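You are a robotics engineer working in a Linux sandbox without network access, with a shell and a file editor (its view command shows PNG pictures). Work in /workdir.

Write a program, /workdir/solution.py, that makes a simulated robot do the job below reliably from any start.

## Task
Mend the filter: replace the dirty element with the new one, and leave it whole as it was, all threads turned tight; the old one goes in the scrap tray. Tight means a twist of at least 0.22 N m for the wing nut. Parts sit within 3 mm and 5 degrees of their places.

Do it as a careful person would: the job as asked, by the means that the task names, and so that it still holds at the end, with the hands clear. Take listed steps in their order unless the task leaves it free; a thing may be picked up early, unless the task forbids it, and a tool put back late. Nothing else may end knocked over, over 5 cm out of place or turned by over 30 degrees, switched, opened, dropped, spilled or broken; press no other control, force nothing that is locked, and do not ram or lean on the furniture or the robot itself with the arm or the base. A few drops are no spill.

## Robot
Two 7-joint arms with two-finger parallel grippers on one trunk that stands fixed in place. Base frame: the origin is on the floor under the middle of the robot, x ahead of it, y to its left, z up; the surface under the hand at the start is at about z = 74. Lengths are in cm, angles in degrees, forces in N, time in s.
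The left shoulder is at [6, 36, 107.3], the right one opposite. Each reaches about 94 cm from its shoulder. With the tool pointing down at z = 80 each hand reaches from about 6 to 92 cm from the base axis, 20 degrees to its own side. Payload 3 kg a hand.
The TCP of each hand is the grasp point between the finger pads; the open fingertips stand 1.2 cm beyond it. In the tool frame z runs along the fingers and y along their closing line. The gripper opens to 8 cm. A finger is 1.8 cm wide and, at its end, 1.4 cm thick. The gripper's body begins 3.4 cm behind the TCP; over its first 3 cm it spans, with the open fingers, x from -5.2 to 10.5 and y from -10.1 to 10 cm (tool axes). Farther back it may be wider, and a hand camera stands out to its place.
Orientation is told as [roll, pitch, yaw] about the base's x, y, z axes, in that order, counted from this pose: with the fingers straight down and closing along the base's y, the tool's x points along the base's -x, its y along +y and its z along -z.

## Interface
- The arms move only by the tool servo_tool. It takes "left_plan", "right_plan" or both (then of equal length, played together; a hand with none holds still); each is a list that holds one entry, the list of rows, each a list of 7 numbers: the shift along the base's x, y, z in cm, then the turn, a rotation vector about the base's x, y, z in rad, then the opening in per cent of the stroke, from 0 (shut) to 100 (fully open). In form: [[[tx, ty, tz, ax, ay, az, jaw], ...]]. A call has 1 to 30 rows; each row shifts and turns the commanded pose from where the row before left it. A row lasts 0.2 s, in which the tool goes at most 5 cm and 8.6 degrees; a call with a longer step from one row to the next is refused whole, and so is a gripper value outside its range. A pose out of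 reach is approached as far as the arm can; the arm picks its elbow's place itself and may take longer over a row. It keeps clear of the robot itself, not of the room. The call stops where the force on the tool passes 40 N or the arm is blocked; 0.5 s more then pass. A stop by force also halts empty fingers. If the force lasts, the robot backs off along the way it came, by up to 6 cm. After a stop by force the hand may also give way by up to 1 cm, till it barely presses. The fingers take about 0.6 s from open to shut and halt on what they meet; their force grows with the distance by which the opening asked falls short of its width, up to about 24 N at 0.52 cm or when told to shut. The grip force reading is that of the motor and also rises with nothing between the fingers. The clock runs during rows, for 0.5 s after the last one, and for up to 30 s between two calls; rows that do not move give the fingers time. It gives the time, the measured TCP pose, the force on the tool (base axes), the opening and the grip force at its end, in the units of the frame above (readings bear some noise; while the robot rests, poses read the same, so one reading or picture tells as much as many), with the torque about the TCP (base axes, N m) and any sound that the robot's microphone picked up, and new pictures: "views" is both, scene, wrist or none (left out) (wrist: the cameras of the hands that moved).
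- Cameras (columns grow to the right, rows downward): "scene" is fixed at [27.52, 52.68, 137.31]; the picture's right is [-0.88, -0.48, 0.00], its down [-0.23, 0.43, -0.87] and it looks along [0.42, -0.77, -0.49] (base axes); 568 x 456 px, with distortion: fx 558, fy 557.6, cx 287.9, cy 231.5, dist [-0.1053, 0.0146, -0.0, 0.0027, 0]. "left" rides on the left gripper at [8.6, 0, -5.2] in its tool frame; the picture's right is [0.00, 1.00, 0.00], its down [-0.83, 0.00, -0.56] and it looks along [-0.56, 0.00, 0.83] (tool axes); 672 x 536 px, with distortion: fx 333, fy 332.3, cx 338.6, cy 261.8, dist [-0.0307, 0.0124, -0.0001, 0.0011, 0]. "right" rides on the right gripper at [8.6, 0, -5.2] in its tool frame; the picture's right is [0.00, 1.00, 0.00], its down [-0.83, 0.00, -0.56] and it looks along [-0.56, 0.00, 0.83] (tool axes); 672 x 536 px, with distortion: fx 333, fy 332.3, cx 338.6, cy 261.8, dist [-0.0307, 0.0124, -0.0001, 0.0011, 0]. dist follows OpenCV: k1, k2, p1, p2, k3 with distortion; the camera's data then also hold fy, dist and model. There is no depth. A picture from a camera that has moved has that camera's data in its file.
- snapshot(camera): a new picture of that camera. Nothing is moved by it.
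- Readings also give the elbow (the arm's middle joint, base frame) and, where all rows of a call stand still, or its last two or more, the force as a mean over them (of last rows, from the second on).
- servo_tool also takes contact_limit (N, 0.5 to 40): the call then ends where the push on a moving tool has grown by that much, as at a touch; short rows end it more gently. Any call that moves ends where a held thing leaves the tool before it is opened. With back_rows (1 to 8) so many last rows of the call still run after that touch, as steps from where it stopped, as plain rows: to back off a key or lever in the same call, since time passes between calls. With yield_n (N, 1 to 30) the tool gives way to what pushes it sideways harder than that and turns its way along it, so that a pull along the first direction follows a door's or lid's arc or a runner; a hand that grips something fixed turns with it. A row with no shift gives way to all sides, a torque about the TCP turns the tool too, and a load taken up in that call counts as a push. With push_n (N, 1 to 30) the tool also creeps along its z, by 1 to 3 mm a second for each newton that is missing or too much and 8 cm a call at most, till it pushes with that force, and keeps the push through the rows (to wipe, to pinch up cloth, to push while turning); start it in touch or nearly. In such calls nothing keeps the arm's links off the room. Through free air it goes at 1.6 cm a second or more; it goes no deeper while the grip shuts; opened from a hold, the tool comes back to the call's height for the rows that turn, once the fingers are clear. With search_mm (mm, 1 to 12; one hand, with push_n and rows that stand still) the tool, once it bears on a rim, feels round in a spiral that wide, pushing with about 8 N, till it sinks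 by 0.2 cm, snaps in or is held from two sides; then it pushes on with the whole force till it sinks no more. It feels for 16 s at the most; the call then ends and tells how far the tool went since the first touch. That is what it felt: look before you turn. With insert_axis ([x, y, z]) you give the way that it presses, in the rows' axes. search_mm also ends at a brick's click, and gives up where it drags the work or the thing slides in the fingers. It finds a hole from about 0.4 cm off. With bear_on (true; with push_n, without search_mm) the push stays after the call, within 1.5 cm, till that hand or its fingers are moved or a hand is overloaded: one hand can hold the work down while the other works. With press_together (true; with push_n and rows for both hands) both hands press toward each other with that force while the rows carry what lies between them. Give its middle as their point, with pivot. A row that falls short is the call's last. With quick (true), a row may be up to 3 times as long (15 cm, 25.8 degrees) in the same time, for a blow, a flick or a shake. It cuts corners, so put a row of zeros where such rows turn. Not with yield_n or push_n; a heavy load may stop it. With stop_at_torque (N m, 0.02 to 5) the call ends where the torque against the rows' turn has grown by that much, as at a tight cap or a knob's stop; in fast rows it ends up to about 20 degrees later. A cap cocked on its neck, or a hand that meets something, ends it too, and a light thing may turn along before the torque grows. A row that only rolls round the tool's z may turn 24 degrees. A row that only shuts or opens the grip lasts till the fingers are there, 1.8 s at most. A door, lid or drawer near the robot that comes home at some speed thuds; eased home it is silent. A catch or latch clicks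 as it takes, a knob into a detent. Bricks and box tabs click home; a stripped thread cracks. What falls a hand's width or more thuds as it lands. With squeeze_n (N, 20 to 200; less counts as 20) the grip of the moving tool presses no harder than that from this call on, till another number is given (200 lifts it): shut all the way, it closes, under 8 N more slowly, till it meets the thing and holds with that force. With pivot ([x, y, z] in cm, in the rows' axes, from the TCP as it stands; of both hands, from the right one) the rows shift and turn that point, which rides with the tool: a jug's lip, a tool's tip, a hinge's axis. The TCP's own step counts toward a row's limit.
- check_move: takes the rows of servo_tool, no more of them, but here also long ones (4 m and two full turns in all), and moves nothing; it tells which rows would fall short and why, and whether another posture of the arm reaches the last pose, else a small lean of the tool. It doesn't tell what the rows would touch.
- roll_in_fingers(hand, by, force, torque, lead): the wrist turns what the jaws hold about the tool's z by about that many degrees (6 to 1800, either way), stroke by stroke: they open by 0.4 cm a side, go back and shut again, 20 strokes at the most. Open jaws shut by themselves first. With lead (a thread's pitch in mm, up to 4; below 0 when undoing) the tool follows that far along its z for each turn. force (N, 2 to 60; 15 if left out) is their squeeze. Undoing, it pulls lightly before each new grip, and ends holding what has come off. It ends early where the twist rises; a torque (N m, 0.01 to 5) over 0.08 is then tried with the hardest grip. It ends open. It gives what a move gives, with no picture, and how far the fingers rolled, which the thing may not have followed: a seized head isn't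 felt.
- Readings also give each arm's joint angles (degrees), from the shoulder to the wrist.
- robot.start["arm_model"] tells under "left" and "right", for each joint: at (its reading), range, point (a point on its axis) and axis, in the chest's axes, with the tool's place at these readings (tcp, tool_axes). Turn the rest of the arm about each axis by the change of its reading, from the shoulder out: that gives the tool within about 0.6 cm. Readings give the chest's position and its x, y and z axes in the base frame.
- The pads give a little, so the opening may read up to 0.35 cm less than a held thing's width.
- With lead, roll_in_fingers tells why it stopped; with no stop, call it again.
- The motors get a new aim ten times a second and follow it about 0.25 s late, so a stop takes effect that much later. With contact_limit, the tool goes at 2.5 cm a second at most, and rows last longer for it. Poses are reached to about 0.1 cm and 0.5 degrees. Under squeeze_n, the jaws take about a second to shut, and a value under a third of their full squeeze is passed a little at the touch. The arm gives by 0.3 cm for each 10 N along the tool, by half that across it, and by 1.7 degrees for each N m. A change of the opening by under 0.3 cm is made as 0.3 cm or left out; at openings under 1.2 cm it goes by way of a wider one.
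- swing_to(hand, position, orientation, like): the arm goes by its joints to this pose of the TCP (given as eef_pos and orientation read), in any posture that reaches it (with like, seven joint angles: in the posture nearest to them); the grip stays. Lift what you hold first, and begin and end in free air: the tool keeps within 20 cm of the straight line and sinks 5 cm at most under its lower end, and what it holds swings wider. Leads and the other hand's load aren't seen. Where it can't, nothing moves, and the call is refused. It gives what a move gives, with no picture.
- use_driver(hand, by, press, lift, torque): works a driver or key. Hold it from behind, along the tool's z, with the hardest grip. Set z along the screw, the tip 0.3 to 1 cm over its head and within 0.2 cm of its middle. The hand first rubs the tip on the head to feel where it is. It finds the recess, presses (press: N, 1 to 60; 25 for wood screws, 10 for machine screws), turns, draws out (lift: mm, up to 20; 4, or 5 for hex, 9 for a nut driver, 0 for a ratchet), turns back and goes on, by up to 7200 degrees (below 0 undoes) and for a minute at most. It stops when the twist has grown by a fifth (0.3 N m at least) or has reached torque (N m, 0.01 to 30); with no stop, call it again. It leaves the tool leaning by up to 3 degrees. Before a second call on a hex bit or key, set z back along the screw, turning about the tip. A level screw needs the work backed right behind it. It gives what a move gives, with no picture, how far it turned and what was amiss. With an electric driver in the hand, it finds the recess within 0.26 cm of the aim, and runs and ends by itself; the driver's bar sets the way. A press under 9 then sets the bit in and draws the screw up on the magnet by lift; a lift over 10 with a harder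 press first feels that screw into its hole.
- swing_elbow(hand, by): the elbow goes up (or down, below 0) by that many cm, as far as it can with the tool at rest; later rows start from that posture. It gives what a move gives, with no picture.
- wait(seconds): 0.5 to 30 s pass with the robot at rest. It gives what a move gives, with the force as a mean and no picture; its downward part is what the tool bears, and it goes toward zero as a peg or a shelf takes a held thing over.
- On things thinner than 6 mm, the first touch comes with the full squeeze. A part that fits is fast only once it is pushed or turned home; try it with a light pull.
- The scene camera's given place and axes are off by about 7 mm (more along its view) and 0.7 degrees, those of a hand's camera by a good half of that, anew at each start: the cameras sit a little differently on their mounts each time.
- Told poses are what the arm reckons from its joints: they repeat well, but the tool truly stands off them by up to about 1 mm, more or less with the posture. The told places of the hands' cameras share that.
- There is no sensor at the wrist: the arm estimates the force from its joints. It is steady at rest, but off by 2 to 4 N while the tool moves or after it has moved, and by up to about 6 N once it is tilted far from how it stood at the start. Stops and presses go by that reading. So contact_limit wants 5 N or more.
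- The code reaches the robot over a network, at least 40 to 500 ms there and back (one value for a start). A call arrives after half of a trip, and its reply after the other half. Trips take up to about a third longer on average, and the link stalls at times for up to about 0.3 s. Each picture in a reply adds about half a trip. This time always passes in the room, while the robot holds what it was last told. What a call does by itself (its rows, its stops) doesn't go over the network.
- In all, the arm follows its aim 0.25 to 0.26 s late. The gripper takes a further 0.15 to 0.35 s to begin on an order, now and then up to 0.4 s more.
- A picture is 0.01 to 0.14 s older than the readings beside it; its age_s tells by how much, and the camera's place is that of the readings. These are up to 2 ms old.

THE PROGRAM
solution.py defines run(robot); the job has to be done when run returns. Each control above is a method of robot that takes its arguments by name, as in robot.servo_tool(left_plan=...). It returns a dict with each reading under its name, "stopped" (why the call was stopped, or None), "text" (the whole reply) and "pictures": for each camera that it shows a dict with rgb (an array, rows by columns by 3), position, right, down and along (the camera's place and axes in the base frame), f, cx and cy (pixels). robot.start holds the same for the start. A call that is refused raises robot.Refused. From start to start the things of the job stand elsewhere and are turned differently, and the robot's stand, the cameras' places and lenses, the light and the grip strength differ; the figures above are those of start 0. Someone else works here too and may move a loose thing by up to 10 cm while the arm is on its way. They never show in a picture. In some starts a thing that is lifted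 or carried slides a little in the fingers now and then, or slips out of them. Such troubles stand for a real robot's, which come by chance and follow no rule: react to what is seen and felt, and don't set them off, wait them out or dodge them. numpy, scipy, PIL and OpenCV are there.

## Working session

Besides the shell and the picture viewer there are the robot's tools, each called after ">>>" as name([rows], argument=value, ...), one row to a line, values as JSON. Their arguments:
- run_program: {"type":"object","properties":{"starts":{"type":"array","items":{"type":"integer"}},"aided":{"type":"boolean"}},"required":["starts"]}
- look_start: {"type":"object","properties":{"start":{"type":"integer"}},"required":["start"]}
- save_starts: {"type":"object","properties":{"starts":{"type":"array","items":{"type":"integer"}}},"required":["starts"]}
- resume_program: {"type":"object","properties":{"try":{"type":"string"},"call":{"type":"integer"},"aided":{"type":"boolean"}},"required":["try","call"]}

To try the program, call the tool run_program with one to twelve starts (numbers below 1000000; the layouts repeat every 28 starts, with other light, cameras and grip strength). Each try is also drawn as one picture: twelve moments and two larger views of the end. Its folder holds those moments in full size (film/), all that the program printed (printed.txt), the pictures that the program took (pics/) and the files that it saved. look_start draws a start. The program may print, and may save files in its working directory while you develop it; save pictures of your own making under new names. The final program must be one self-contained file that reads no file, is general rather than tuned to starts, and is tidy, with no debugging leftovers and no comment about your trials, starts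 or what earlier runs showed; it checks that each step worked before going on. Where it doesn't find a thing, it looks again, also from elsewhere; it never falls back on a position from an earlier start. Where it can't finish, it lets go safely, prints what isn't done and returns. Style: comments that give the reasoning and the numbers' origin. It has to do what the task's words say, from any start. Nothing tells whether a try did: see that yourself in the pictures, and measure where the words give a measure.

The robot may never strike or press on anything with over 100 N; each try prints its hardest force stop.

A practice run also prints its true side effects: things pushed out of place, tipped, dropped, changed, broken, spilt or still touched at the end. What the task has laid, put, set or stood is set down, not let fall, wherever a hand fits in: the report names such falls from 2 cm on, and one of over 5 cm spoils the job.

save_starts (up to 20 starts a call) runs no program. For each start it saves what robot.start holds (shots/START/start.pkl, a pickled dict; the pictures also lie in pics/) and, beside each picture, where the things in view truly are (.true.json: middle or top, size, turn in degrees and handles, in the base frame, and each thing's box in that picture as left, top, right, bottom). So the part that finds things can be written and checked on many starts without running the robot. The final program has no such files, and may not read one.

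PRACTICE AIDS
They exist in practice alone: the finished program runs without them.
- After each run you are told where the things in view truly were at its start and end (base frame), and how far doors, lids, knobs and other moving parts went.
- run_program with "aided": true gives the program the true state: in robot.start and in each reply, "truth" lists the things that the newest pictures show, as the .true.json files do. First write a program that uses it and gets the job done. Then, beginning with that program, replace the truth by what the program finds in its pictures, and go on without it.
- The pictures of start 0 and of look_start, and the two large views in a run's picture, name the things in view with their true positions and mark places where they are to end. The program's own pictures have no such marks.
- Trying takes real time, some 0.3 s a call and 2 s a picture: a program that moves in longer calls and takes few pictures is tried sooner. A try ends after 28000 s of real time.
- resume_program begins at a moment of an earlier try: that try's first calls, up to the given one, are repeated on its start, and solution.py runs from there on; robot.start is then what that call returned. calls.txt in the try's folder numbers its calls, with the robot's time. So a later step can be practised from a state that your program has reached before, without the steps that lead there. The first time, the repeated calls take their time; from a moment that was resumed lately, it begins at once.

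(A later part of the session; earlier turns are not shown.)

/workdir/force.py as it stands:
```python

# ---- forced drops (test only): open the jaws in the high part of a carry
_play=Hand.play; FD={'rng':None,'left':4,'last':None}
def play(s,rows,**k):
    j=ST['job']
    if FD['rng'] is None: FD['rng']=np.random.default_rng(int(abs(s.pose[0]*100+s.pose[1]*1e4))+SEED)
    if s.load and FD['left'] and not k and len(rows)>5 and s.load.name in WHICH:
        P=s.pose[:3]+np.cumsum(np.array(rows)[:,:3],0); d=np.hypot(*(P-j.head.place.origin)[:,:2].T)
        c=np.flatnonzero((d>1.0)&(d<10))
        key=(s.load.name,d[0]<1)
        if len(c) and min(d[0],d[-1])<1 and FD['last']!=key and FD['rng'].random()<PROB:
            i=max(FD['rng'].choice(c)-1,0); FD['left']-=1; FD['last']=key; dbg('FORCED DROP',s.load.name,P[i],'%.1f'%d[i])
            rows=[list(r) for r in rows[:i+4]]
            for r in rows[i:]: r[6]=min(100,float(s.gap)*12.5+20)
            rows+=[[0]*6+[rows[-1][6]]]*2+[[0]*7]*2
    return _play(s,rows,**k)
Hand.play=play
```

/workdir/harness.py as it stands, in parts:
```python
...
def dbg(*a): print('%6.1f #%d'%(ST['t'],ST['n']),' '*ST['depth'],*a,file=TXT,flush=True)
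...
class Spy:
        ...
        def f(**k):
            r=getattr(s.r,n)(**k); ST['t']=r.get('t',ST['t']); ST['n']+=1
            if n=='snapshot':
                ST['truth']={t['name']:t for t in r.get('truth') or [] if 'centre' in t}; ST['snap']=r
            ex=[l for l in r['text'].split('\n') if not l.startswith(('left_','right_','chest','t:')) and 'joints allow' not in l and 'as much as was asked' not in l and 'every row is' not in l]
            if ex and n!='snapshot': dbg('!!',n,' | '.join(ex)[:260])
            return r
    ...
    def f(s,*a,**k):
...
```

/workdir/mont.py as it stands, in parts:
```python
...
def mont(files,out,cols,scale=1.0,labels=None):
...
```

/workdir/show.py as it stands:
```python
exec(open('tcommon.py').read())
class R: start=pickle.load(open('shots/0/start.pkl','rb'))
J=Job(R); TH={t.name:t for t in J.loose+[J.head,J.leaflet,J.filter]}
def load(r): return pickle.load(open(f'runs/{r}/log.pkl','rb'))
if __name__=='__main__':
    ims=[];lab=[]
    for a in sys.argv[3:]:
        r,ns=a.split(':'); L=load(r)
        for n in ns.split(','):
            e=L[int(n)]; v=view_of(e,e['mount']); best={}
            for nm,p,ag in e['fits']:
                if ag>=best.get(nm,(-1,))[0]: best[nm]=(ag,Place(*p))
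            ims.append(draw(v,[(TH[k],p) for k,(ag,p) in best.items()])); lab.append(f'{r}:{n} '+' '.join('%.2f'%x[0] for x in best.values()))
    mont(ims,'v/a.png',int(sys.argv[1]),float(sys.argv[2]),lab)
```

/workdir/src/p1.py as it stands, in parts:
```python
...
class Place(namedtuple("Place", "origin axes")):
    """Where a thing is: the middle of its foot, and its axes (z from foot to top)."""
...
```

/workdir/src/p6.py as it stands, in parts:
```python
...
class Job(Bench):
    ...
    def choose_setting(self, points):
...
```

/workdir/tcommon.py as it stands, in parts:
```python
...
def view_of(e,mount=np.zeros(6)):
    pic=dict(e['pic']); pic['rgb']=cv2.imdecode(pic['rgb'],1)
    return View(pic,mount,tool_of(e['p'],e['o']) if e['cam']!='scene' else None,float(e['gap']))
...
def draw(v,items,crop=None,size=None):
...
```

```bash
cd /workdir && cat > ev.sh <<'E'
#!/bin/bash
# compact event view of a run's dbg.txt
for r in "$@"; do echo "== $r"; grep -E 'FORCED|EXC|search [a-z ]*\[[0-9]+, |proper=False|choose_setting.*[1-9][0-9.]*\)$|lean -?[0-9]{2}|out of reach|of_reach' runs/$r/dbg.txt | grep -v check_move | sed -E 's/ +/ /g; s/Grasp\(pose=array//; s/true tilt/T/; s/wing nut/nut/g; s/ element//g; s/is not where it was/gone/; s/ hx -?[0-9]+//; s/(\[0\.[0-9]+ ?)( 0\.[0-9]* ?)+\]/\1]/; s/^ ?[0-9.]+ //' | cut -c1-160; done
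E
chmod +x ev.sh; ./ev.sh 016_start{13,14,15,16,17,18}; grep -A9 'nut slipped' runs/016_start13/dbg.txt | cut -c1-170
```

```text
== 016_start13
#110 EXC set_down the bowl slipped pic 15 ag 0.65 [66.95 -0. 96.59 81.7 -0.5 ] 0.0
#122 search bowl [17, 18, 19] [0.87] [66.89 0.15 78.45] tilt 1.0 hz -36 ERR [-0.05 0. -0.01] T 0 yaw -85.0
#165 EXC set_down the dirty slipped pic 29 ag 0.81 [ 62.19 -22.89 83.35 58.5 -0.1 ] 0.0
#179 search dirty [31, 32, 33] [0.74] [ 62.22 -22.91 81.69] tilt 179.8 hz 59 ERR [0.02 0. 0.08] T 0 yaw -117.0
#265 FORCED DROP nut [64.94 4.63 90.22] 5.0
#266 EXC thread_on the nut slipped pic 51 ag 0.86 [66.96 0.05 92.37 75.9 0. ] 0.0
#282 search nut [54, 55, 56] [0.38] [39.79 19.56 75.66] tilt 140.6 hz 137 ERR [ 0.03 -0.03 -0.01] T 90 yaw 46.0
#305 search nut [62, 63, 64] [] 
== 016_start14
#213 FORCED DROP nut [72.02 8.75 91.67] 3.7
#214 EXC thread_on the nut slipped pic 35 ag 0.82 [ 72.05 5.06 92.36 -70.1 -0.1 ] 0.0
#232 search nut [39, 40, 41] [0.45] [75.01 44.91 74.57] tilt 56.7 hz 37 ERR [-0.09 0.11 0.31] T 90 yaw -56.0
#238 take nut ([ 76.21, 45.81, 75.56, 216.71, -20. ]), width=4.8, proper=False)
#244 EXC confirm the nut gone pic 45 ag 0.14 [ 76.26 46. 75.55 -129.83 -20. ] 7.2
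#259 search nut [47, 48, 49] [0.46] [74.99 44.92 74.61] tilt 58.3 hz 37 ERR [-0.09 0.13 0.34] T 90 yaw -56.0
#266 take nut ([ 76.22, 45.84, 75.56, 216.74, -20. ]), width=4.8, proper=False)
#272 EXC confirm the nut gone pic 53 ag 0.14 [ 76.41 46.17 75.54 -133.6 -20.3 ] 7.2
#275 !! servo_tool left hand out of reach, approached as far as the arm can: row 12 (row 12: the arm is stretched; short by 2.0 cm and 0.0 degrees)
#277 !! servo_tool left hand out of reach, approached as far as the arm can: row 1 (row 1: the arm is stretched; short by 1.5 cm and 0.0 degrees)
#280 !! servo_tool left hand out of reach, approached as far as the arm can: row 1 (row 1: the arm is stretched; short by 1.2 cm and 0.0 degrees)
#282 !! servo_tool left hand out of reach, approached as far as the arm can: row 1 (row 1: the arm is stretched; short by 0.9 cm and 0.0 degrees)
#297 search nut [55, 56, 57] [0.46] [74.96 44.95 74.56] tilt 56.2 hz 36 ERR [-0.13 0.14 0.3 ] T 90 yaw -56.0
#303 take nut ([ 76.17, 45.83, 75.56, 216.05, -20. ]), width=4.8, proper=False)
#305 EXC confirm the nut gone pic 60 ag 0.22 [ 76.19 45.76 77.58 -144.17 -20.2 ] 8.0
#308 !! servo_tool left hand out of reach, approached as far as the arm can: row 10 (row 10: the arm is stretched; short by 0.8 cm and 0.0 degrees)
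#310 !! servo_tool left hand out of reach, approached as far as the arm can: row 1 (row 1: the arm is stretched; short by 3.3 cm and 0.0 degrees)
#313 !! servo_tool left hand out of reach, approached as far as the arm can: row 1 (row 1: the arm is stretched; short by 0.9 cm and 0.0 degrees)
#315 !! servo_tool left hand out of reach, approached as far as the arm can: row 1 (row 1: the arm is stretched; short by 2.2 cm and 0.0 degrees)
#318 !! servo_tool left hand out of reach, approached as far as the arm can: row 1 (row 1: the arm is stretched; short by 1.8 cm and 0.0 degrees)
#322 !! servo_tool left hand out of reach, approached as far as the arm can: row 1 (row 1: the arm is stretched; short by 1.5 cm and 0.0 degrees)
#324 !! servo_tool left hand out of reach, approached as far as the arm can: row 1 (row 1: the arm is stretched; short by 0.9 cm and 0.0 degrees)
== 016_start15
#151 FORCED DROP new [62.01 3.93 98.56] 3.9
#152 EXC thread_on the new slipped pic 23 ag 0.74 [61.97 0.09 98.52 77.7 0.3 ] 0.0
#166 search new [25, 26, 27] [0.93] [61.97 20.25 74.03] tilt 0.1 hz -68 ERR [-0.03 0.04 0.03] T 180 yaw -97.0
#226 FORCED DROP nut [61.99 -6.03 88.61] 6.1
#227 EXC thread_on the nut slipped pic 41 ag 0.83 [62. -1.89 92.37 76.5 0.1 ] 0.0
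#243 search nut [44, 45, 46] [0.79] [ 48.82 -12.46 74.01] tilt 0.6 hz -76
#249 take nut ([ 48.82, -12.48, 75.81, 79.15, 0. ]), width=4.8, proper=False)
#261 >check_grip pic 51 ag 0.15 lean 10.1 grip [0.37 0.07 1.62] gap 1.79
== 016_start16
#188 FORCED DROP nut [56.05 12.63 86.59] 9.7
#189 EXC thread_on the nut slipped pic 31 ag 0.80 [ 60.86 16.14 86.59 -77.2 0.1 ] 0.0
#203 search nut [33, 34, 35] [0.78] [51.89 22.89 74.05] tilt 0.7 hz -43 ERR [-0. -0.02 0.03] T 0 yaw -122.0
== 016_start17
#152 FORCED DROP new [62. 9.11 87.71] 9.1
#153 EXC thread_on the new slipped pic 23 ag 0.68 [ 61.96 6.38 91.73 -73.5 -0.1 ] 0.0
#166 search new [25, 26, 27] [0.79] [62.28 19.07 76.88] tilt 90.7 hz -91 ERR [0.01 0.07 0.1 ] T 90 yaw 179.0
#177 take new ([ 62.25, 17.27, 76.86, 268.83, -30. ]), width=5.6, proper=False)
#183 EXC take the new has moved pic 33 ag 0.48 [ 62.21 17.16 76.83 -91.2 -30.2 ] 8.01
#201 take new ([ 62.67, 17.27, 76.86, 268.98, -30. ]), width=5.6, proper=False)
#213 >check_grip pic 41 ag 0.47 lean -58.7 grip [-4.95 0.01 2.86] gap 5.61 ERR [-0.05 -0.15 0.76] T 2 yaw 144.0
#232 EXC thread_on the new slipped pic 44 ag 0.74 [ 64.36 10.58 86.44 -65.8 0.3 ] 0.0
#245 search new [46, 47, 48] [0.89] [64.64 13.08 81.24] tilt 180.0 hz -118 ERR [0.03 0.07 0.04] T 0 yaw 138.0
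#285 FORCED DROP bowl [70.82 -2.93 92.44] 9.3
#286 EXC thread_on the bowl slipped pic 58 ag 0.73 [68.43 -2.16 96.66 72.9 -0.1 ] 0.0
#298 search bowl [60, 61, 62] [0.8] [75.77 -3.52 82.15] tilt 136.4 hz 4 ERR [ 0.05 -0.01 1.78] T 136 yaw -85.0
#306 EXC fetch no hand can get at the bowl pic 65 ag 0.66 [ 57.02 -23.09 99.99 14.2 -0.1 ] 8.01
== 016_start18
#143 EXC confirm the new gone pic 22 ag 0.01 [ 41.19 15.32 83.07 -73.5 0.2 ] 7.87
#158 search new [24, 25, 26] [0.93] [36.94 11.34 74.05] tilt 0.1 hz 30 ERR [-0.06 0.04 0.05] T 0 yaw 84.0
#179 FORCED DROP new [56.99 15.55 86.45] 10.5
#180 EXC thread_on the new slipped pic 32 ag 0.53 [ 56.96 11.47 89.79 -79.7 0.3 ] 0.0
#194 search new [34, 35, 36] [0.68] [57.19 25.78 76.8 ] tilt 89.4 hz -89 ERR [ 0.02 -0.02 0.41] T 90 yaw -179.0
#206 EXC fetch no hand can get at the new pic 40 ag 0.68 [ 51.93 -18.1 99.94 -49.7 0. ] 8.0
 512.2 #266   EXC thread_on the wing nut slipped pic 51 ag 0.86 [66.96  0.05 92.37 75.9   0.  ] 0.0
 512.2 #266  recover
 522.0 #271  search wing nut [52] [] 
 528.2 #274  search wing nut [53] [0.65 0.63 0.51 0.46 0.28] [39.4  20.1  73.98] tilt 0.9 hx 34 hz -69 ERR [ 0.21 -0.02  0.47] true tilt 90 yaw 46.0
 528.2 #274  inspect wing nut
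 548.6 #282   search wing nut [54, 55, 56] [0.38 0.32 0.28 0.25 0.25] [39.79 19.56 75.66] tilt 140.6 hx -127 hz 137 ERR [ 0.03 -0.03 -0.01] true tilt 90 yaw 46.0
 561.0 #286  search wing nut [57] [] 
 565.6 #288  search wing nut [58] [0.74 0.73 0.54 0.5  0.47] [39.98 19.83 74.3 ] tilt 37.1 hx -167 hz 174 ERR [ 0.06 -0.19  0.26] true tilt 90 yaw 46.0
 570.2 #291  search wing nut [59] [] 
 575.4 #294  search wing nut [60] [] 
```

```bash
cd /workdir && cat > crop.py <<'E'
from show import *
ims=[];lab=[]
for a in sys.argv[3:]:
    r,ns=a.split(':'); L=load(r)
    for n in ns.split(','):
        e=L[int(n)]; v=view_of(e,e['mount']); nm,p,ag=max(e['fits'],key=lambda f:f[2]); v.blind[:]=0
        ims.append(draw(v,[(TH[nm],Place(*p))],1.3,int(sys.argv[2]))); lab.append(f'{r[4:]}:{n} {ag:.2f}')
mont(ims,'v/a.png',int(sys.argv[1]),1,lab)
E
python3 crop.py 6 300 016_start15:22,23,25,31,32,51 016_start14:39,40,41 016_start13:54,55,56 016_start17:32,33,40,41 016_start18:34,35
```

```text
(no output)
```

View /workdir/v/a.png

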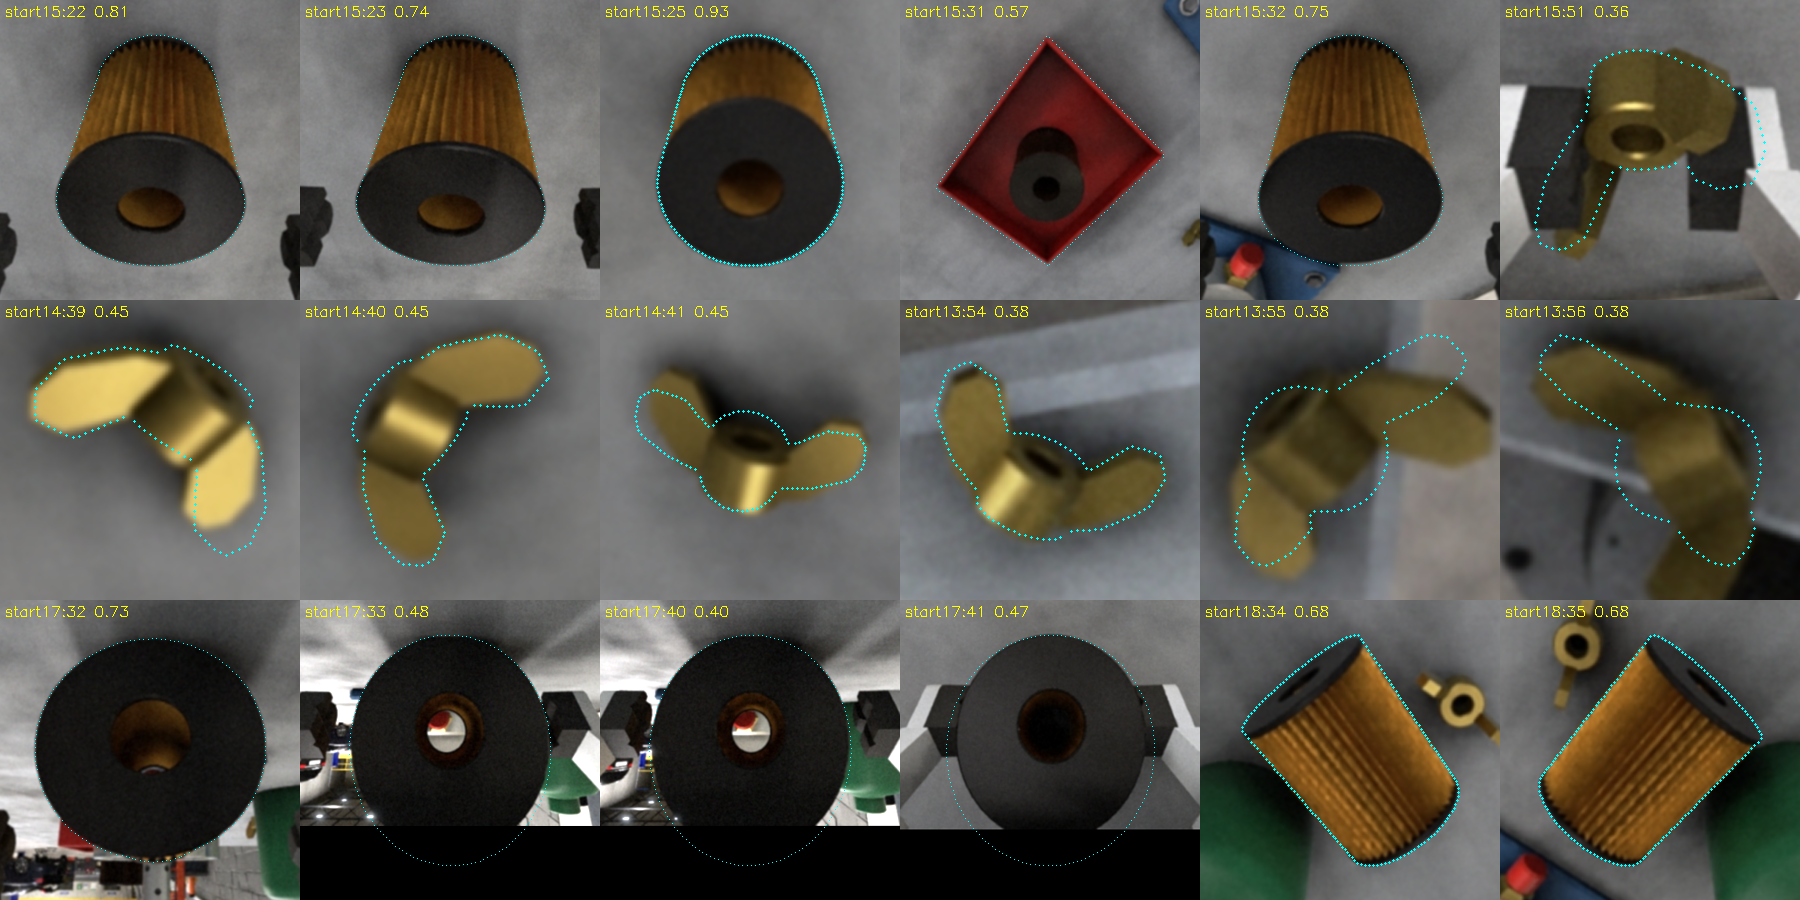

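```bash
cd /workdir && ls && cat build.sh && cat src/p1.py
```

```text
__pycache__
build.sh
col.py
crop.py
dump.py
e1.py
e10.py
e2.py
e3.py
e4.py
e5.py
e6.py
e7.py
e8.py
e9.py
ed.py
ev.sh
force.py
harness.py
lib0.py
lib1.py
mont.py
pics
runs
shots
show.py
solution.py
src
start0
t_cal.py
t_env.py
t_find.py
t_leaf.py
t_m.py
t_shape.py
tcommon.py
v
vis0.py
#!/bin/bash
# build.sh            -> final;  build.sh t -> with logging;  build.sh f "names" prob seed -> forced drops
cat src/p*.py > solution.py
[ -n "$1" ] && cat harness.py >> solution.py
[ "$1" = f ] && { echo "WHICH='$2'; PROB=$3; SEED=$4" >> solution.py; cat force.py >> solution.py; }
python3 -m py_compile solution.py
"""Change the element of an oil filter.

The wing nut is screwed off and set aside, the bowl is set aside, the dirty element goes into
the scrap tray, the new one onto the rod, the bowl back over it, and the nut is turned tight.

Every part is found by fitting its outline to pictures of the hand cameras, and is looked at
again just before the fingers shut. A part that has slipped out is searched for, stood up if
it has fallen over, and taken again.

Lengths are in cm, angles in degrees unless a name says otherwise, forces in N.
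"""
import itertools
from collections import namedtuple
from contextlib import suppress

import cv2
import numpy as np
from scipy.ndimage import maximum_filter1d
from scipy.spatial import ConvexHull, cKDTree
from scipy.spatial.transform import Rotation

TABLE = 74.0                    # height of the bench, from the job's description
UP = np.array([0.0, 0.0, 1.0])

# Heights on the filter, measured on it above the bench.
SEAT = TABLE + 4.4              # floor of the cup that carries element and bowl
NUT_SEAT = SEAT + 9.8           # top of the seated bowl's neck
ROD_TOP = TABLE + 15.5
PITCH = 0.125                   # M8 thread
THREAD = 0.7                    # the nut's rise from tight to free


class Mishap(Exception):
    """An attempt went wrong; the step can be tried again after a new look."""


class Trouble(Exception):
    """The job cannot be finished."""


# ---------------------------------------------------------------------------------- geometry

def turn(yaw, tilt=0.0, spin=0.0):
    """Rotation by spin about z, then tilt about y, then yaw about z."""
    return Rotation.from_euler("ZYZ", [yaw, tilt, spin], degrees=True).as_matrix()


def first(items):
    return items[0]


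def wrap(angle, period=360.0):
    return (angle + period / 2) % period - period / 2


def heading(vector):
    return float(np.degrees(np.arctan2(vector[1], vector[0])))


def apart(a, b):
    """Distance on the bench's plane."""
    return float(np.hypot(a[0] - b[0], a[1] - b[1]))


def at_height(point, z):
    return np.array([point[0], point[1], z], float)


def lathe(profile, sides=48):
    """Corners of a solid of revolution, from (radius, z) pairs."""
    angles = np.arange(sides) * 2 * np.pi / sides
    return np.array([[r * np.cos(a), r * np.sin(a), z] for r, z in profile for a in angles])


def box(xs, ys, zs):
    return np.array(list(itertools.product(xs, ys, zs)), float)


def skin(corners, spacing=0.7):
    """Points that cover the surface of a convex solid."""
    points = []
    for a, b, c in corners[ConvexHull(corners).simplices]:
        n = int(max(np.linalg.norm(b - a), np.linalg.norm(c - a)) / spacing * 1.5) + 1
        u, v = np.mgrid[:n + 1, :n + 1].reshape(2, -1) / n
        points.append((a + u[:, None] * (b - a) + v[:, None] * (c - a))[u + v <= 1.0001])
    points = np.concatenate(points)
    return points[np.unique(np.round(points / spacing), axis=0, return_index=True)[1]]


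class Place(namedtuple("Place", "origin axes")):
    """Where a thing is: the middle of its foot, and its axes (z from foot to top)."""

    def of(self, points):
        return np.asarray(points) @ self.axes.T + self.origin

    def then(self, inner):
        return Place(self.of(inner.origin), self.axes @ inner.axes)

    def inverse(self):
        return Place(-self.origin @ self.axes, self.axes.T)

    @property
    def tilt(self):
        return float(np.degrees(np.arccos(np.clip(self.axes[2, 2], -1, 1))))


class Thing:
    """A thing of the job: its outline as convex solids, its colour, and its last known place."""

    def __init__(self, name, colour, solids, walls=None):
        self.name, self.colour, self.solids = name, colour, solids
        self.corners = np.concatenate(solids)
        self.height = self.corners[:, 2].max()
        self.walls = walls or solids
        self.skin = np.concatenate([skin(s) for s in self.walls])
        self.middle = (self.corners.min(0) + self.corners.max(0)) * [0.5, 0.5, 0.46]    # all are foot-heavy
        self.radius = np.linalg.norm(self.corners - self.middle, axis=1).max()
        self.width = np.sqrt(ConvexHull(self.corners).area / 4)     # root of the mean outline's area
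        self.upright = self.attitudes = [turn(yaw) for yaw in range(-90, 90, 15)]
        self.place = None                                   # None while it is held or missing


Hold = namedtuple("Hold", "height width")       # a point on a part's axis, and its width there


class Part(Thing):
    """A thing that is carried. pinch is how it is held from above when it stands, holds is
    where it can be held when it has fallen over; up to a tilt of sway it rocks back on its foot."""

    def __init__(self, name, colour, solids, pinch, holds, sway, winged=False, reversible=False):
        super().__init__(name, colour, solids)
        self.pinch, self.holds, self.sway = pinch, holds, sway
        self.winged, self.reversible = winged, reversible
        self.upright = [turn(yaw) for yaw in range(0, 180 if winged else 1, 30)]
        self.attitudes = self.upright + [turn(yaw, tilt) for tilt in (45, 90, 130) for yaw in range(0, 360, 30)]
        self.attitudes += [axes @ turn(0, 180) for axes in self.upright]


# The parts' shapes, measured in close pictures and with the finger gap.
WING = [(0.85, 0.14), (1.6, 0.55), (2.29, 1.3), (2.4, 2.0), (2.12, 2.4), (1.51, 2.31), (0.85, 1.33)]
NUT = [lathe([(0.91, 0), (0.91, 1.29)], 24)] + [
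    np.array([[side * x, y, z] for x, z in WING for y in (-0.23, 0.23)]) for side in (1, -1)]
SHOULDER = [(3.78, 6.9), (3.72, 7.3), (3.5, 7.72), (2.7, 8.1), (1.4, 8.35)]
NECK = lathe([(1.42, 8.2), (1.42, 9.8)])
BOWL = [lathe([(3.78, 0)] + SHOULDER), NECK]
BOWL_IN_CUP = [lathe([(3.78, 0.5)] + SHOULDER), NECK]       # the cup hides the rim
ELEMENT = [lathe([(2.8, 0), (2.8, 7.2)])]
TRAY = [box((-6.5, 6.5), (-7.5, 7.5), (0, 3.5))]
TRAY_FLOOR = 0.4
TRAY_WALLS = ([box((6.0 * s, 6.5 * s), (-7.5, 7.5), (0, 3.5)) for s in (1, -1)]
              + [box((-6.5, 6.5), (7.0 * s, 7.5 * s), (0, 3.5)) for s in (1, -1)])
PLATE = [box((-6, 6), (-8, 8), (0, 0.8))]
HEAD = PLATE + [
    np.concatenate([lathe([(4.6, 0.8), (4.6, 4.0)], 16), box((-1.2, 1.2), (-6.6, 6.6), (0.8, 3.4))]),
    box((-0.9, 0.9), (-8.6, 8.6), (1.0, 2.9)),              # the two ports
    lathe([(0.9, 4.0), (0.9, 11.2)], 8),                    # stand pipe and rod
    lathe([(0.4, 11.2), (0.4, ROD_TOP - TABLE)], 8),
    *(box((3.8, 4.3), (-1.1, 1.1), (4.0, 5.1)) @ turn(yaw) for yaw in range(0, 360, 30))]    # the cup's lip
# The leaflet is an A3 board that leans back from its front edge, with a prop behind it.
LEAFLET = [np.concatenate([box((0, 0.1), (-21, 21), (0,)), box((14.2, 14.3), (-21, 21), (26.6,))])]
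LEAFLET_ROOM = [np.concatenate([box((-0.5, 20), (-21.5, 21.5), (0,)), box((14,), (-21.5, 21.5), (27.5,))])]

# The gripper in the tool's frame: body and camera as described, and the wrist behind them.
GRIPPER = [np.concatenate([box((-2.5, 2.5), (-10.2, 10.2), (-3.4,)), box((-5.2, 3.5), (-10.3, 10.3), (-4.3, -11))]),
           np.concatenate([box((6.5, 10.7), (-2.5, 2.5), (-3.9, -8.5)), box((3,), (-1, 1), (-9, -12))]),
           lathe([(5.5, -11), (7.5, -16), (7.5, -28)], 12)]
WRIST_BEND = box((0, 15.5), (-7, 7), (-14.5, -28))          # stands out toward the shoulder


def finger_solids(gap):
    """Both fingers in the tool's frame: pads as described, shanks widening to the body."""
    solids = []
    for s in (1, -1):
        inner, outer = s * gap / 2, s * (gap / 2 + 1.4)
        solids.append(box((-0.9, 0.9), (inner, outer), (-1.0, 1.2)))
        solids.append(np.concatenate([box((-0.9, 0.9), (inner + s * 0.8, outer + s * 0.4), (-0.2,)),
                                      box((-1.1, 1.1), (inner + s * 1.0, outer + s * 1.4), (-3.6,))]))
    return solids
```

```bash
cd /workdir && cat src/p2.py src/p3.py
```

```text
# ------------------------------------------------------------------------------------ vision

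def ramp(x, zero, one):
    return np.clip((x - zero) / (one - zero), 0, 1)


class View:
    """One picture with its camera. mount is the camera's true seat against the told one
    (shift and rotation vector in its own axes); blind marks what the hand itself hides."""

    def __init__(self, picture, mount, tool=None, gap=8.0):
        self.told = Place(np.array(picture["position"], float),
                          np.array([picture[k] for k in ("right", "down", "along")], float).T)
        self.focal = np.array([picture["f"], picture.get("fy", picture["f"])])
        self.centre = np.array([picture["cx"], picture["cy"]])
        self.dist = np.array(picture.get("dist", np.zeros(5)), float)
        self.seat(mount)
        # The grey bench fills most of every picture, so it serves as the white balance.
        rgb = cv2.GaussianBlur(np.asarray(picture["rgb"], np.float32), (0, 0), 0.8)
        sample = rgb[:340:4, ::4].reshape(-1, 3)
        grey = sample[(sample.min(1) > 45) & (sample.max(1) < 1.45 * sample.min(1))]
        self.rgb = rgb / (np.median(grey, axis=0) if len(grey) else np.float32(128))
        self.masks = {}
        self.blind = np.zeros(rgb.shape[:2], np.uint8)
        if tool is not None:
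            self.blind = cv2.dilate(self.outline(finger_solids(gap), tool), np.ones((25, 25)))
            self.blind[485:] = 1                            # the gripper's body

    def seat(self, mount):
        self.camera = self.told.then(Place(mount[:3], Rotation.from_rotvec(mount[3:]).as_matrix()))

    def project(self, points):
        q = (points - self.camera.origin) @ self.camera.axes
        x, y = np.moveaxis(q[..., :2] / np.maximum(q[..., 2:], 0.3), -1, 0)
        r2 = np.minimum(x * x + y * y, 2.0)                 # the lens model ends at the corners
        k1, k2, p1, p2, k3 = self.dist
        k = 1 + r2 * (k1 + r2 * (k2 + r2 * k3))
        xc, yc = np.clip(x, -2, 2), np.clip(y, -2, 2)
        return np.stack([x * k + 2 * p1 * xc * yc + p2 * (r2 + 2 * xc * xc),
                         y * k + p1 * (r2 + 2 * yc * yc) + 2 * p2 * xc * yc], -1) * self.focal + self.centre

    def ray(self, pixel):
        flat = np.array([[(pixel - self.centre) / self.focal]])
        x, y = cv2.undistortPoints(flat, np.eye(3), self.dist).ravel()
        ray = self.camera.axes @ [x, y, 1.0]
        return ray / np.linalg.norm(ray)

    def outline(self, solids, place):
        image = np.zeros(self.rgb.shape[:2], np.uint8)
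        for solid in solids:
            pixels = np.clip(self.project(place.of(solid)), -2000, 2000)
            cv2.fillConvexPoly(image, cv2.convexHull(np.round(pixels * 16).astype(np.int32)), 1, shift=4)
        return image

    def mask(self, colour):
        """How well each pixel has that colour, 0 to 1. The bounds lie between the parts'
        colours, told as log(red/green), log(green/blue) and log(brightness/bench)."""
        if colour not in self.masks:
            log = np.log(self.rgb + 0.03)
            a, b, light = log[..., 0] - log[..., 1], log[..., 1] - log[..., 2], log.max(2)

            def dark():             # the darker a pixel, the less its hue can be trusted
                return (ramp(light, -0.55, -0.8) * ramp(a, -0.22, -0.1) * ramp(b, -0.25, -0.12)
                        * ramp(a - 1.5 * np.maximum(b, 0) - 0.4 * ramp(light, -1.2, -1.7), 0.4, 0.2))

            def orange():
                return ramp(b, 0.15, 0.35) * ramp(a - 0.3 * b, -0.04, 0.04) * ramp(a - 0.7 * b, 0.1, 0)

            rules = {
                "green": lambda: ramp(a, -0.1, -0.22) * ramp(b, 0, 0.08) * ramp(b + 0.6 * a, 0.45, 0.25),
                "brass": lambda: (ramp(b, 0.18, 0.4) * ramp(a - 0.3 * b, 0.12, 0.04)
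                                  * ramp(a + 0.35 * b, -0.08, 0.05)),
                "pleats": lambda: orange() * ramp(b, 0.55, 0.75),
                "fresh": lambda: np.minimum(orange() + dark(), 1),
                "dirty": lambda: dark() * ramp(b, 0.9, 0.7),
                "red": lambda: ramp(a, 0.3, 0.5) * ramp(b - 0.25 * a, 0.15, 0.05),
                "blue": lambda: ramp(a, -0.1, -0.2) * ramp(b, -0.08, -0.18) * ramp(light, -1.3, -1.0),
                "white": lambda: ramp(light, 0.15, 0.3) * ramp(np.abs(a) + np.abs(b), 0.35, 0.25),
            }
            self.masks[colour] = rules[colour]().astype(np.float32)
        return self.masks[colour]


def sample(image, pixels, outside=0):
    pixels = np.asarray(pixels, np.float32)
    return cv2.remap(image, pixels[..., 0], pixels[..., 1], cv2.INTER_LINEAR,
                     borderMode=cv2.BORDER_CONSTANT, borderValue=outside)


def rim_points(view, thing, place):
    """Points of the thing that lie on its outline (own frame), with outward normals in the picture."""
    hulls = []
    for solid in thing.solids:
        pixels = np.clip(view.project(place.of(solid)), -2000, 2000)
        order = cv2.convexHull(pixels.astype(np.float32), returnPoints=False).ravel()
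        step = np.roll(pixels[order], -1, axis=0) - pixels[order]
        length = np.linalg.norm(step, axis=1) + 1e-9
        hulls.append((solid[order], pixels[order], step[:, ::-1] * [1, -1] / length[:, None], length))
    spacing = np.clip(sum(h[3].sum() for h in hulls) / 160, 2.0, 10.0)
    points, normals = [], []
    for i, (corners, _, normal, length) in enumerate(hulls):
        ends = np.cumsum(length)
        along = np.arange(spacing / 2, ends[-1], spacing)
        edge = np.searchsorted(ends, along)
        rest = ((ends[edge] - along) / length[edge])[:, None]
        mine = corners[edge] * rest + np.roll(corners, -1, axis=0)[edge] * (1 - rest)
        pixels = view.project(place.of(mine))
        free = np.ones(len(mine), bool)
        for j, (_, starts, others, _) in enumerate(hulls):
            if j != i:
                free &= (pixels @ others.T - (starts * others).sum(1)).max(1) > 1.0
        points.append(mine[free])
        normals.append(normal[edge][free])
    return np.concatenate(points), np.concatenate(normals)


def match_edges(view, thing, place, reach, hidden):
    """Pairs points of the outline with the nearest place, up to reach pixels off, where the
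    thing's colour ends. The colour picks the edge; the steepest change gives its exact place."""
    points, normals = rim_points(view, thing, place)
    pixels = view.project(place.of(points))
    if len(points):
        near = pixels[:, None] + np.array([-4, 0, 4])[:, None] * normals[:, None]
        seen = sample(hidden, near, 1).max(1) == 0
        points, normals, pixels = points[seen], normals[seen], pixels[seen]
    if not len(points):
        return points, normals, pixels, np.zeros(0)
    steps = np.arange(-reach - 4, reach + 5.0)
    lines = pixels[:, None] + steps[:, None] * normals[:, None]
    colour, rgb = sample(view.mask(thing.colour), lines), sample(view.rgb, lines)
    ending = (colour[:, :-8] + colour[:, 2:-6] - colour[:, 6:-2] - colour[:, 8:]) / 2
    slope = np.linalg.norm(rgb[:, 2:] - rgb[:, :-2], axis=2)
    merit = np.maximum(ending, 0) * np.sqrt(slope[:, 3:-3]) / (1 + (steps[4:-4] / reach) ** 2)
    merit[sample(hidden, lines, 1)[:, 4:-4] > 0] = 0
    rows, best = np.arange(len(points)), merit.argmax(1)
    weight = ramp(ending[rows, best], 0.25, 0.7) * (merit[rows, best] > 0)
    best = best + 2 + np.stack([slope[rows, best + k] for k in (2, 3, 4)]).argmax(0)
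    before, peak, after = (slope[rows, best + k] for k in (-1, 0, 1))
    shift = steps[best + 1] + np.clip((after - before) / np.maximum(4 * peak - 2 * (before + after), 1e-6), -1, 1)
    return points, normals, pixels + shift[:, None] * normals, weight


Fit = namedtuple("Fit", "places mount")
STANDING = (3, 3, 0.001, 0.001, 0.001, 30)      # how far a fit may go: x, y, z and turns about them
ROUGH = (5, 5, 0.7, 0.001, 0.001, 30)
LOOSE = (3, 3, 1.5, 20, 20, 30)


def fit(views, things, places, freedom, reaches, hidden=None, mount=None):
    """Moves the things, as one body, till their outlines lie on the pictures' edges (robust
    Gauss-Newton). With a mount, the camera's seat is fitted too."""
    hidden = hidden or [view.blind for view in views]
    pivot = places[0].of(things[0].middle)
    spread = np.array([*freedom[:3], *np.radians(freedom[3:])])
    state = np.zeros(6)
    if mount is not None:       # the hand cameras are told to be off by about 4 mm and 0.4 degrees
        spread = np.concatenate([spread, [0.3, 0.3, 0.6], np.radians([0.4] * 3)])
        state = np.concatenate([state, mount])

    def apply(state):
        if mount is not None:
            for view in views:
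                view.seat(state[6:])
        axes = Rotation.from_rotvec(state[3:6]).as_matrix()
        return [Place(pivot + state[:3] - axes @ pivot, axes).then(place) for place in places]

    for reach in reaches:
        now = apply(state)
        matches = [(view, k, *match_edges(view, thing, now[k], reach, cover))
                   for view, cover in zip(views, hidden) for k, thing in enumerate(things)]

        def misfit(state):
            moved = apply(state)
            return np.concatenate([((view.project(moved[k].of(points)) - found) * normals).sum(1)
                                   for view, k, points, normals, found, _ in matches])

        trust = np.concatenate([m[-1] for m in matches])
        error = misfit(state)
        slopes = np.stack([(misfit(state + 1e-4 * unit) - error) / 1e-4 for unit in np.eye(len(state))], 1)
        step = np.zeros(len(state))
        for scale in (reach, reach / 2, reach / 4):
            # Neighbouring edge points err alike, so ten of them count as one pixel-true reading.
            weight = 0.1 * trust / (1 + ((error + slopes @ step) / scale) ** 2) ** 2
            step = -np.linalg.solve(slopes.T @ (slopes * weight[:, None]) + np.diag(spread ** -2.0),
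                                    slopes.T @ (weight * error) + state / spread ** 2)
        state = state + step
    return Fit(apply(state), state[6:])


def agreement(views, thing, place, hidden=None, within=1.5):
    """The share of the visible outline that lies on an edge of the thing's colour, times the
    share of the inside that has this colour. Near 1 for a true place."""
    on_edge = rim = whole = coloured = area = 0.0
    for view, cover in zip(views, hidden or [view.blind for view in views]):
        points, normals, found, weight = match_edges(view, thing, place, int(2 * within) + 1, cover)
        off = ((view.project(place.of(points)) - found) * normals).sum(1)
        on_edge += (weight * np.exp(-0.5 * (off / within) ** 2)).sum()
        rim += len(points)
        whole += len(rim_points(view, thing, place)[0])
        inside = view.outline(thing.solids, place) > cover
        coloured += view.mask(thing.colour)[inside].sum()
        area += inside.sum()
    return on_edge / max(rim, 0.4 * whole, 30) * coloured / max(area, 1)


def hidden_by(view, others, thing, middle):
    """What the hand and the other things hide of a thing whose middle is at that point."""
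    eye = view.camera.origin
    foot = max(middle[2] - thing.middle[2] + 0.3, TABLE + 1)
    cover = np.zeros_like(view.blind)
    for other in others:
        walls = [wall for wall in other.walls if other.place.of(wall)[:, 2].max() > foot
                 and apart(other.place.of(wall.mean(0)), eye) < apart(middle, eye) - 1
                 and ((other.place.of(wall) - eye) @ view.camera.axes[:, 2]).min() > 1]
        cover |= view.outline(walls, other.place)
    return view.blind | cv2.dilate(cover, np.ones((5, 5)))


def patches(view, thing):
    """Patches of the thing's colour: the ray to each, and its width at a distance of one."""
    mask = ((view.mask(thing.colour) > 0.5) > view.blind).astype(np.uint8)
    mask = cv2.morphologyEx(mask, cv2.MORPH_CLOSE, np.ones((3, 3)))
    mask = cv2.morphologyEx(mask, cv2.MORPH_OPEN, np.ones((3, 3)))
    _, _, stats, middles = cv2.connectedComponentsWithStats(mask)
    found = []
    for area, middle in sorted(zip(stats[1:, 4], middles[1:].tolist()), reverse=True)[:20]:
        ray = view.ray(np.array(middle))
        found.append((ray, np.sqrt(area * (ray @ view.camera.axes[:, 2]) ** 3) / view.focal[0]))
    return found


def sightings(views, thing, floor):
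    """Points where a patch has about the thing's size: where its ray comes down to the
    thing's height above the floor, or meets the ray of a patch in another picture."""
    seen = [[(view.camera.origin, *patch) for patch in patches(view, thing)] for view in views]
    points = []

    def sized(width, distance):
        return 0.4 < width * distance / thing.width < 1.5      # it may be half hidden

    for ones, others in itertools.combinations(seen, 2):
        for (a, u, width_a), (b, v, width_b) in itertools.product(ones, others):
            s, t = np.linalg.lstsq(np.stack([u, -v], 1), b - a, rcond=None)[0]
            miss = np.linalg.norm(a + s * u - b - t * v)
            if sized(width_a, s) and sized(width_b, t) and miss < thing.width / 4:
                points.append((a + s * u + b + t * v) / 2)
    for a, u, width in itertools.chain(*seen):
        s = (floor + thing.middle[2] - a[2]) / min(u[2], -0.1)
        if sized(width, s):
            points.append(a + s * u)
    distinct = []
    for point in points:
        if point[2] > TABLE - 1 and all(np.linalg.norm(point - p) > thing.width / 5 for p in distinct):
            distinct.append(point)
    return distinct


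def overlap(views, thing, place, hidden):
    """A quick measure of a guess: colour inside its outline against colour around it."""
    common = either = 0.0
    for view, cover in zip(views, hidden):
        outline = view.outline(thing.solids, place)
        x, y, w, h = cv2.boundingRect(outline)
        window = np.s_[max(y - h // 4, 0):y + h + h // 4:2, max(x - w // 4, 0):x + w + w // 4:2]
        seen = cover[window] == 0
        inside, colour = outline[window][seen], view.mask(thing.colour)[window][seen]
        common += (inside * colour).sum()
        either += np.maximum(inside, colour).sum()
    return common / max(either, 10)


def search(views, thing, attitudes, freedom, others=(), floor=TABLE, allowed=lambda point: True):
    """The places that the pictures suggest for the thing, as (agreement, place), the best first."""
    guesses = []
    for point in filter(allowed, sightings(views, thing, floor)):
        hidden = [hidden_by(view, others, thing, point) for view in views]
        places = [Place(point - axes @ thing.middle, axes) for axes in attitudes]
        rated = [(overlap(views, thing, place, hidden), place, hidden) for place in places]
        guesses += sorted(rated, key=first, reverse=True)[:5]
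    found = []
    for _, place, hidden in sorted(guesses, key=first, reverse=True)[:12]:
        distance = np.linalg.norm(place.origin - views[0].camera.origin)
        reach = int(np.clip(0.25 * thing.width / distance * views[0].focal[0], 6, 40))
        place = fit(views, [thing], [place], freedom, (reach, reach, reach // 2 + 1, 4, 3, 3), hidden).places[0]
        found.append((agreement(views, thing, place, hidden), place))
    return sorted(found, key=first, reverse=True)
```

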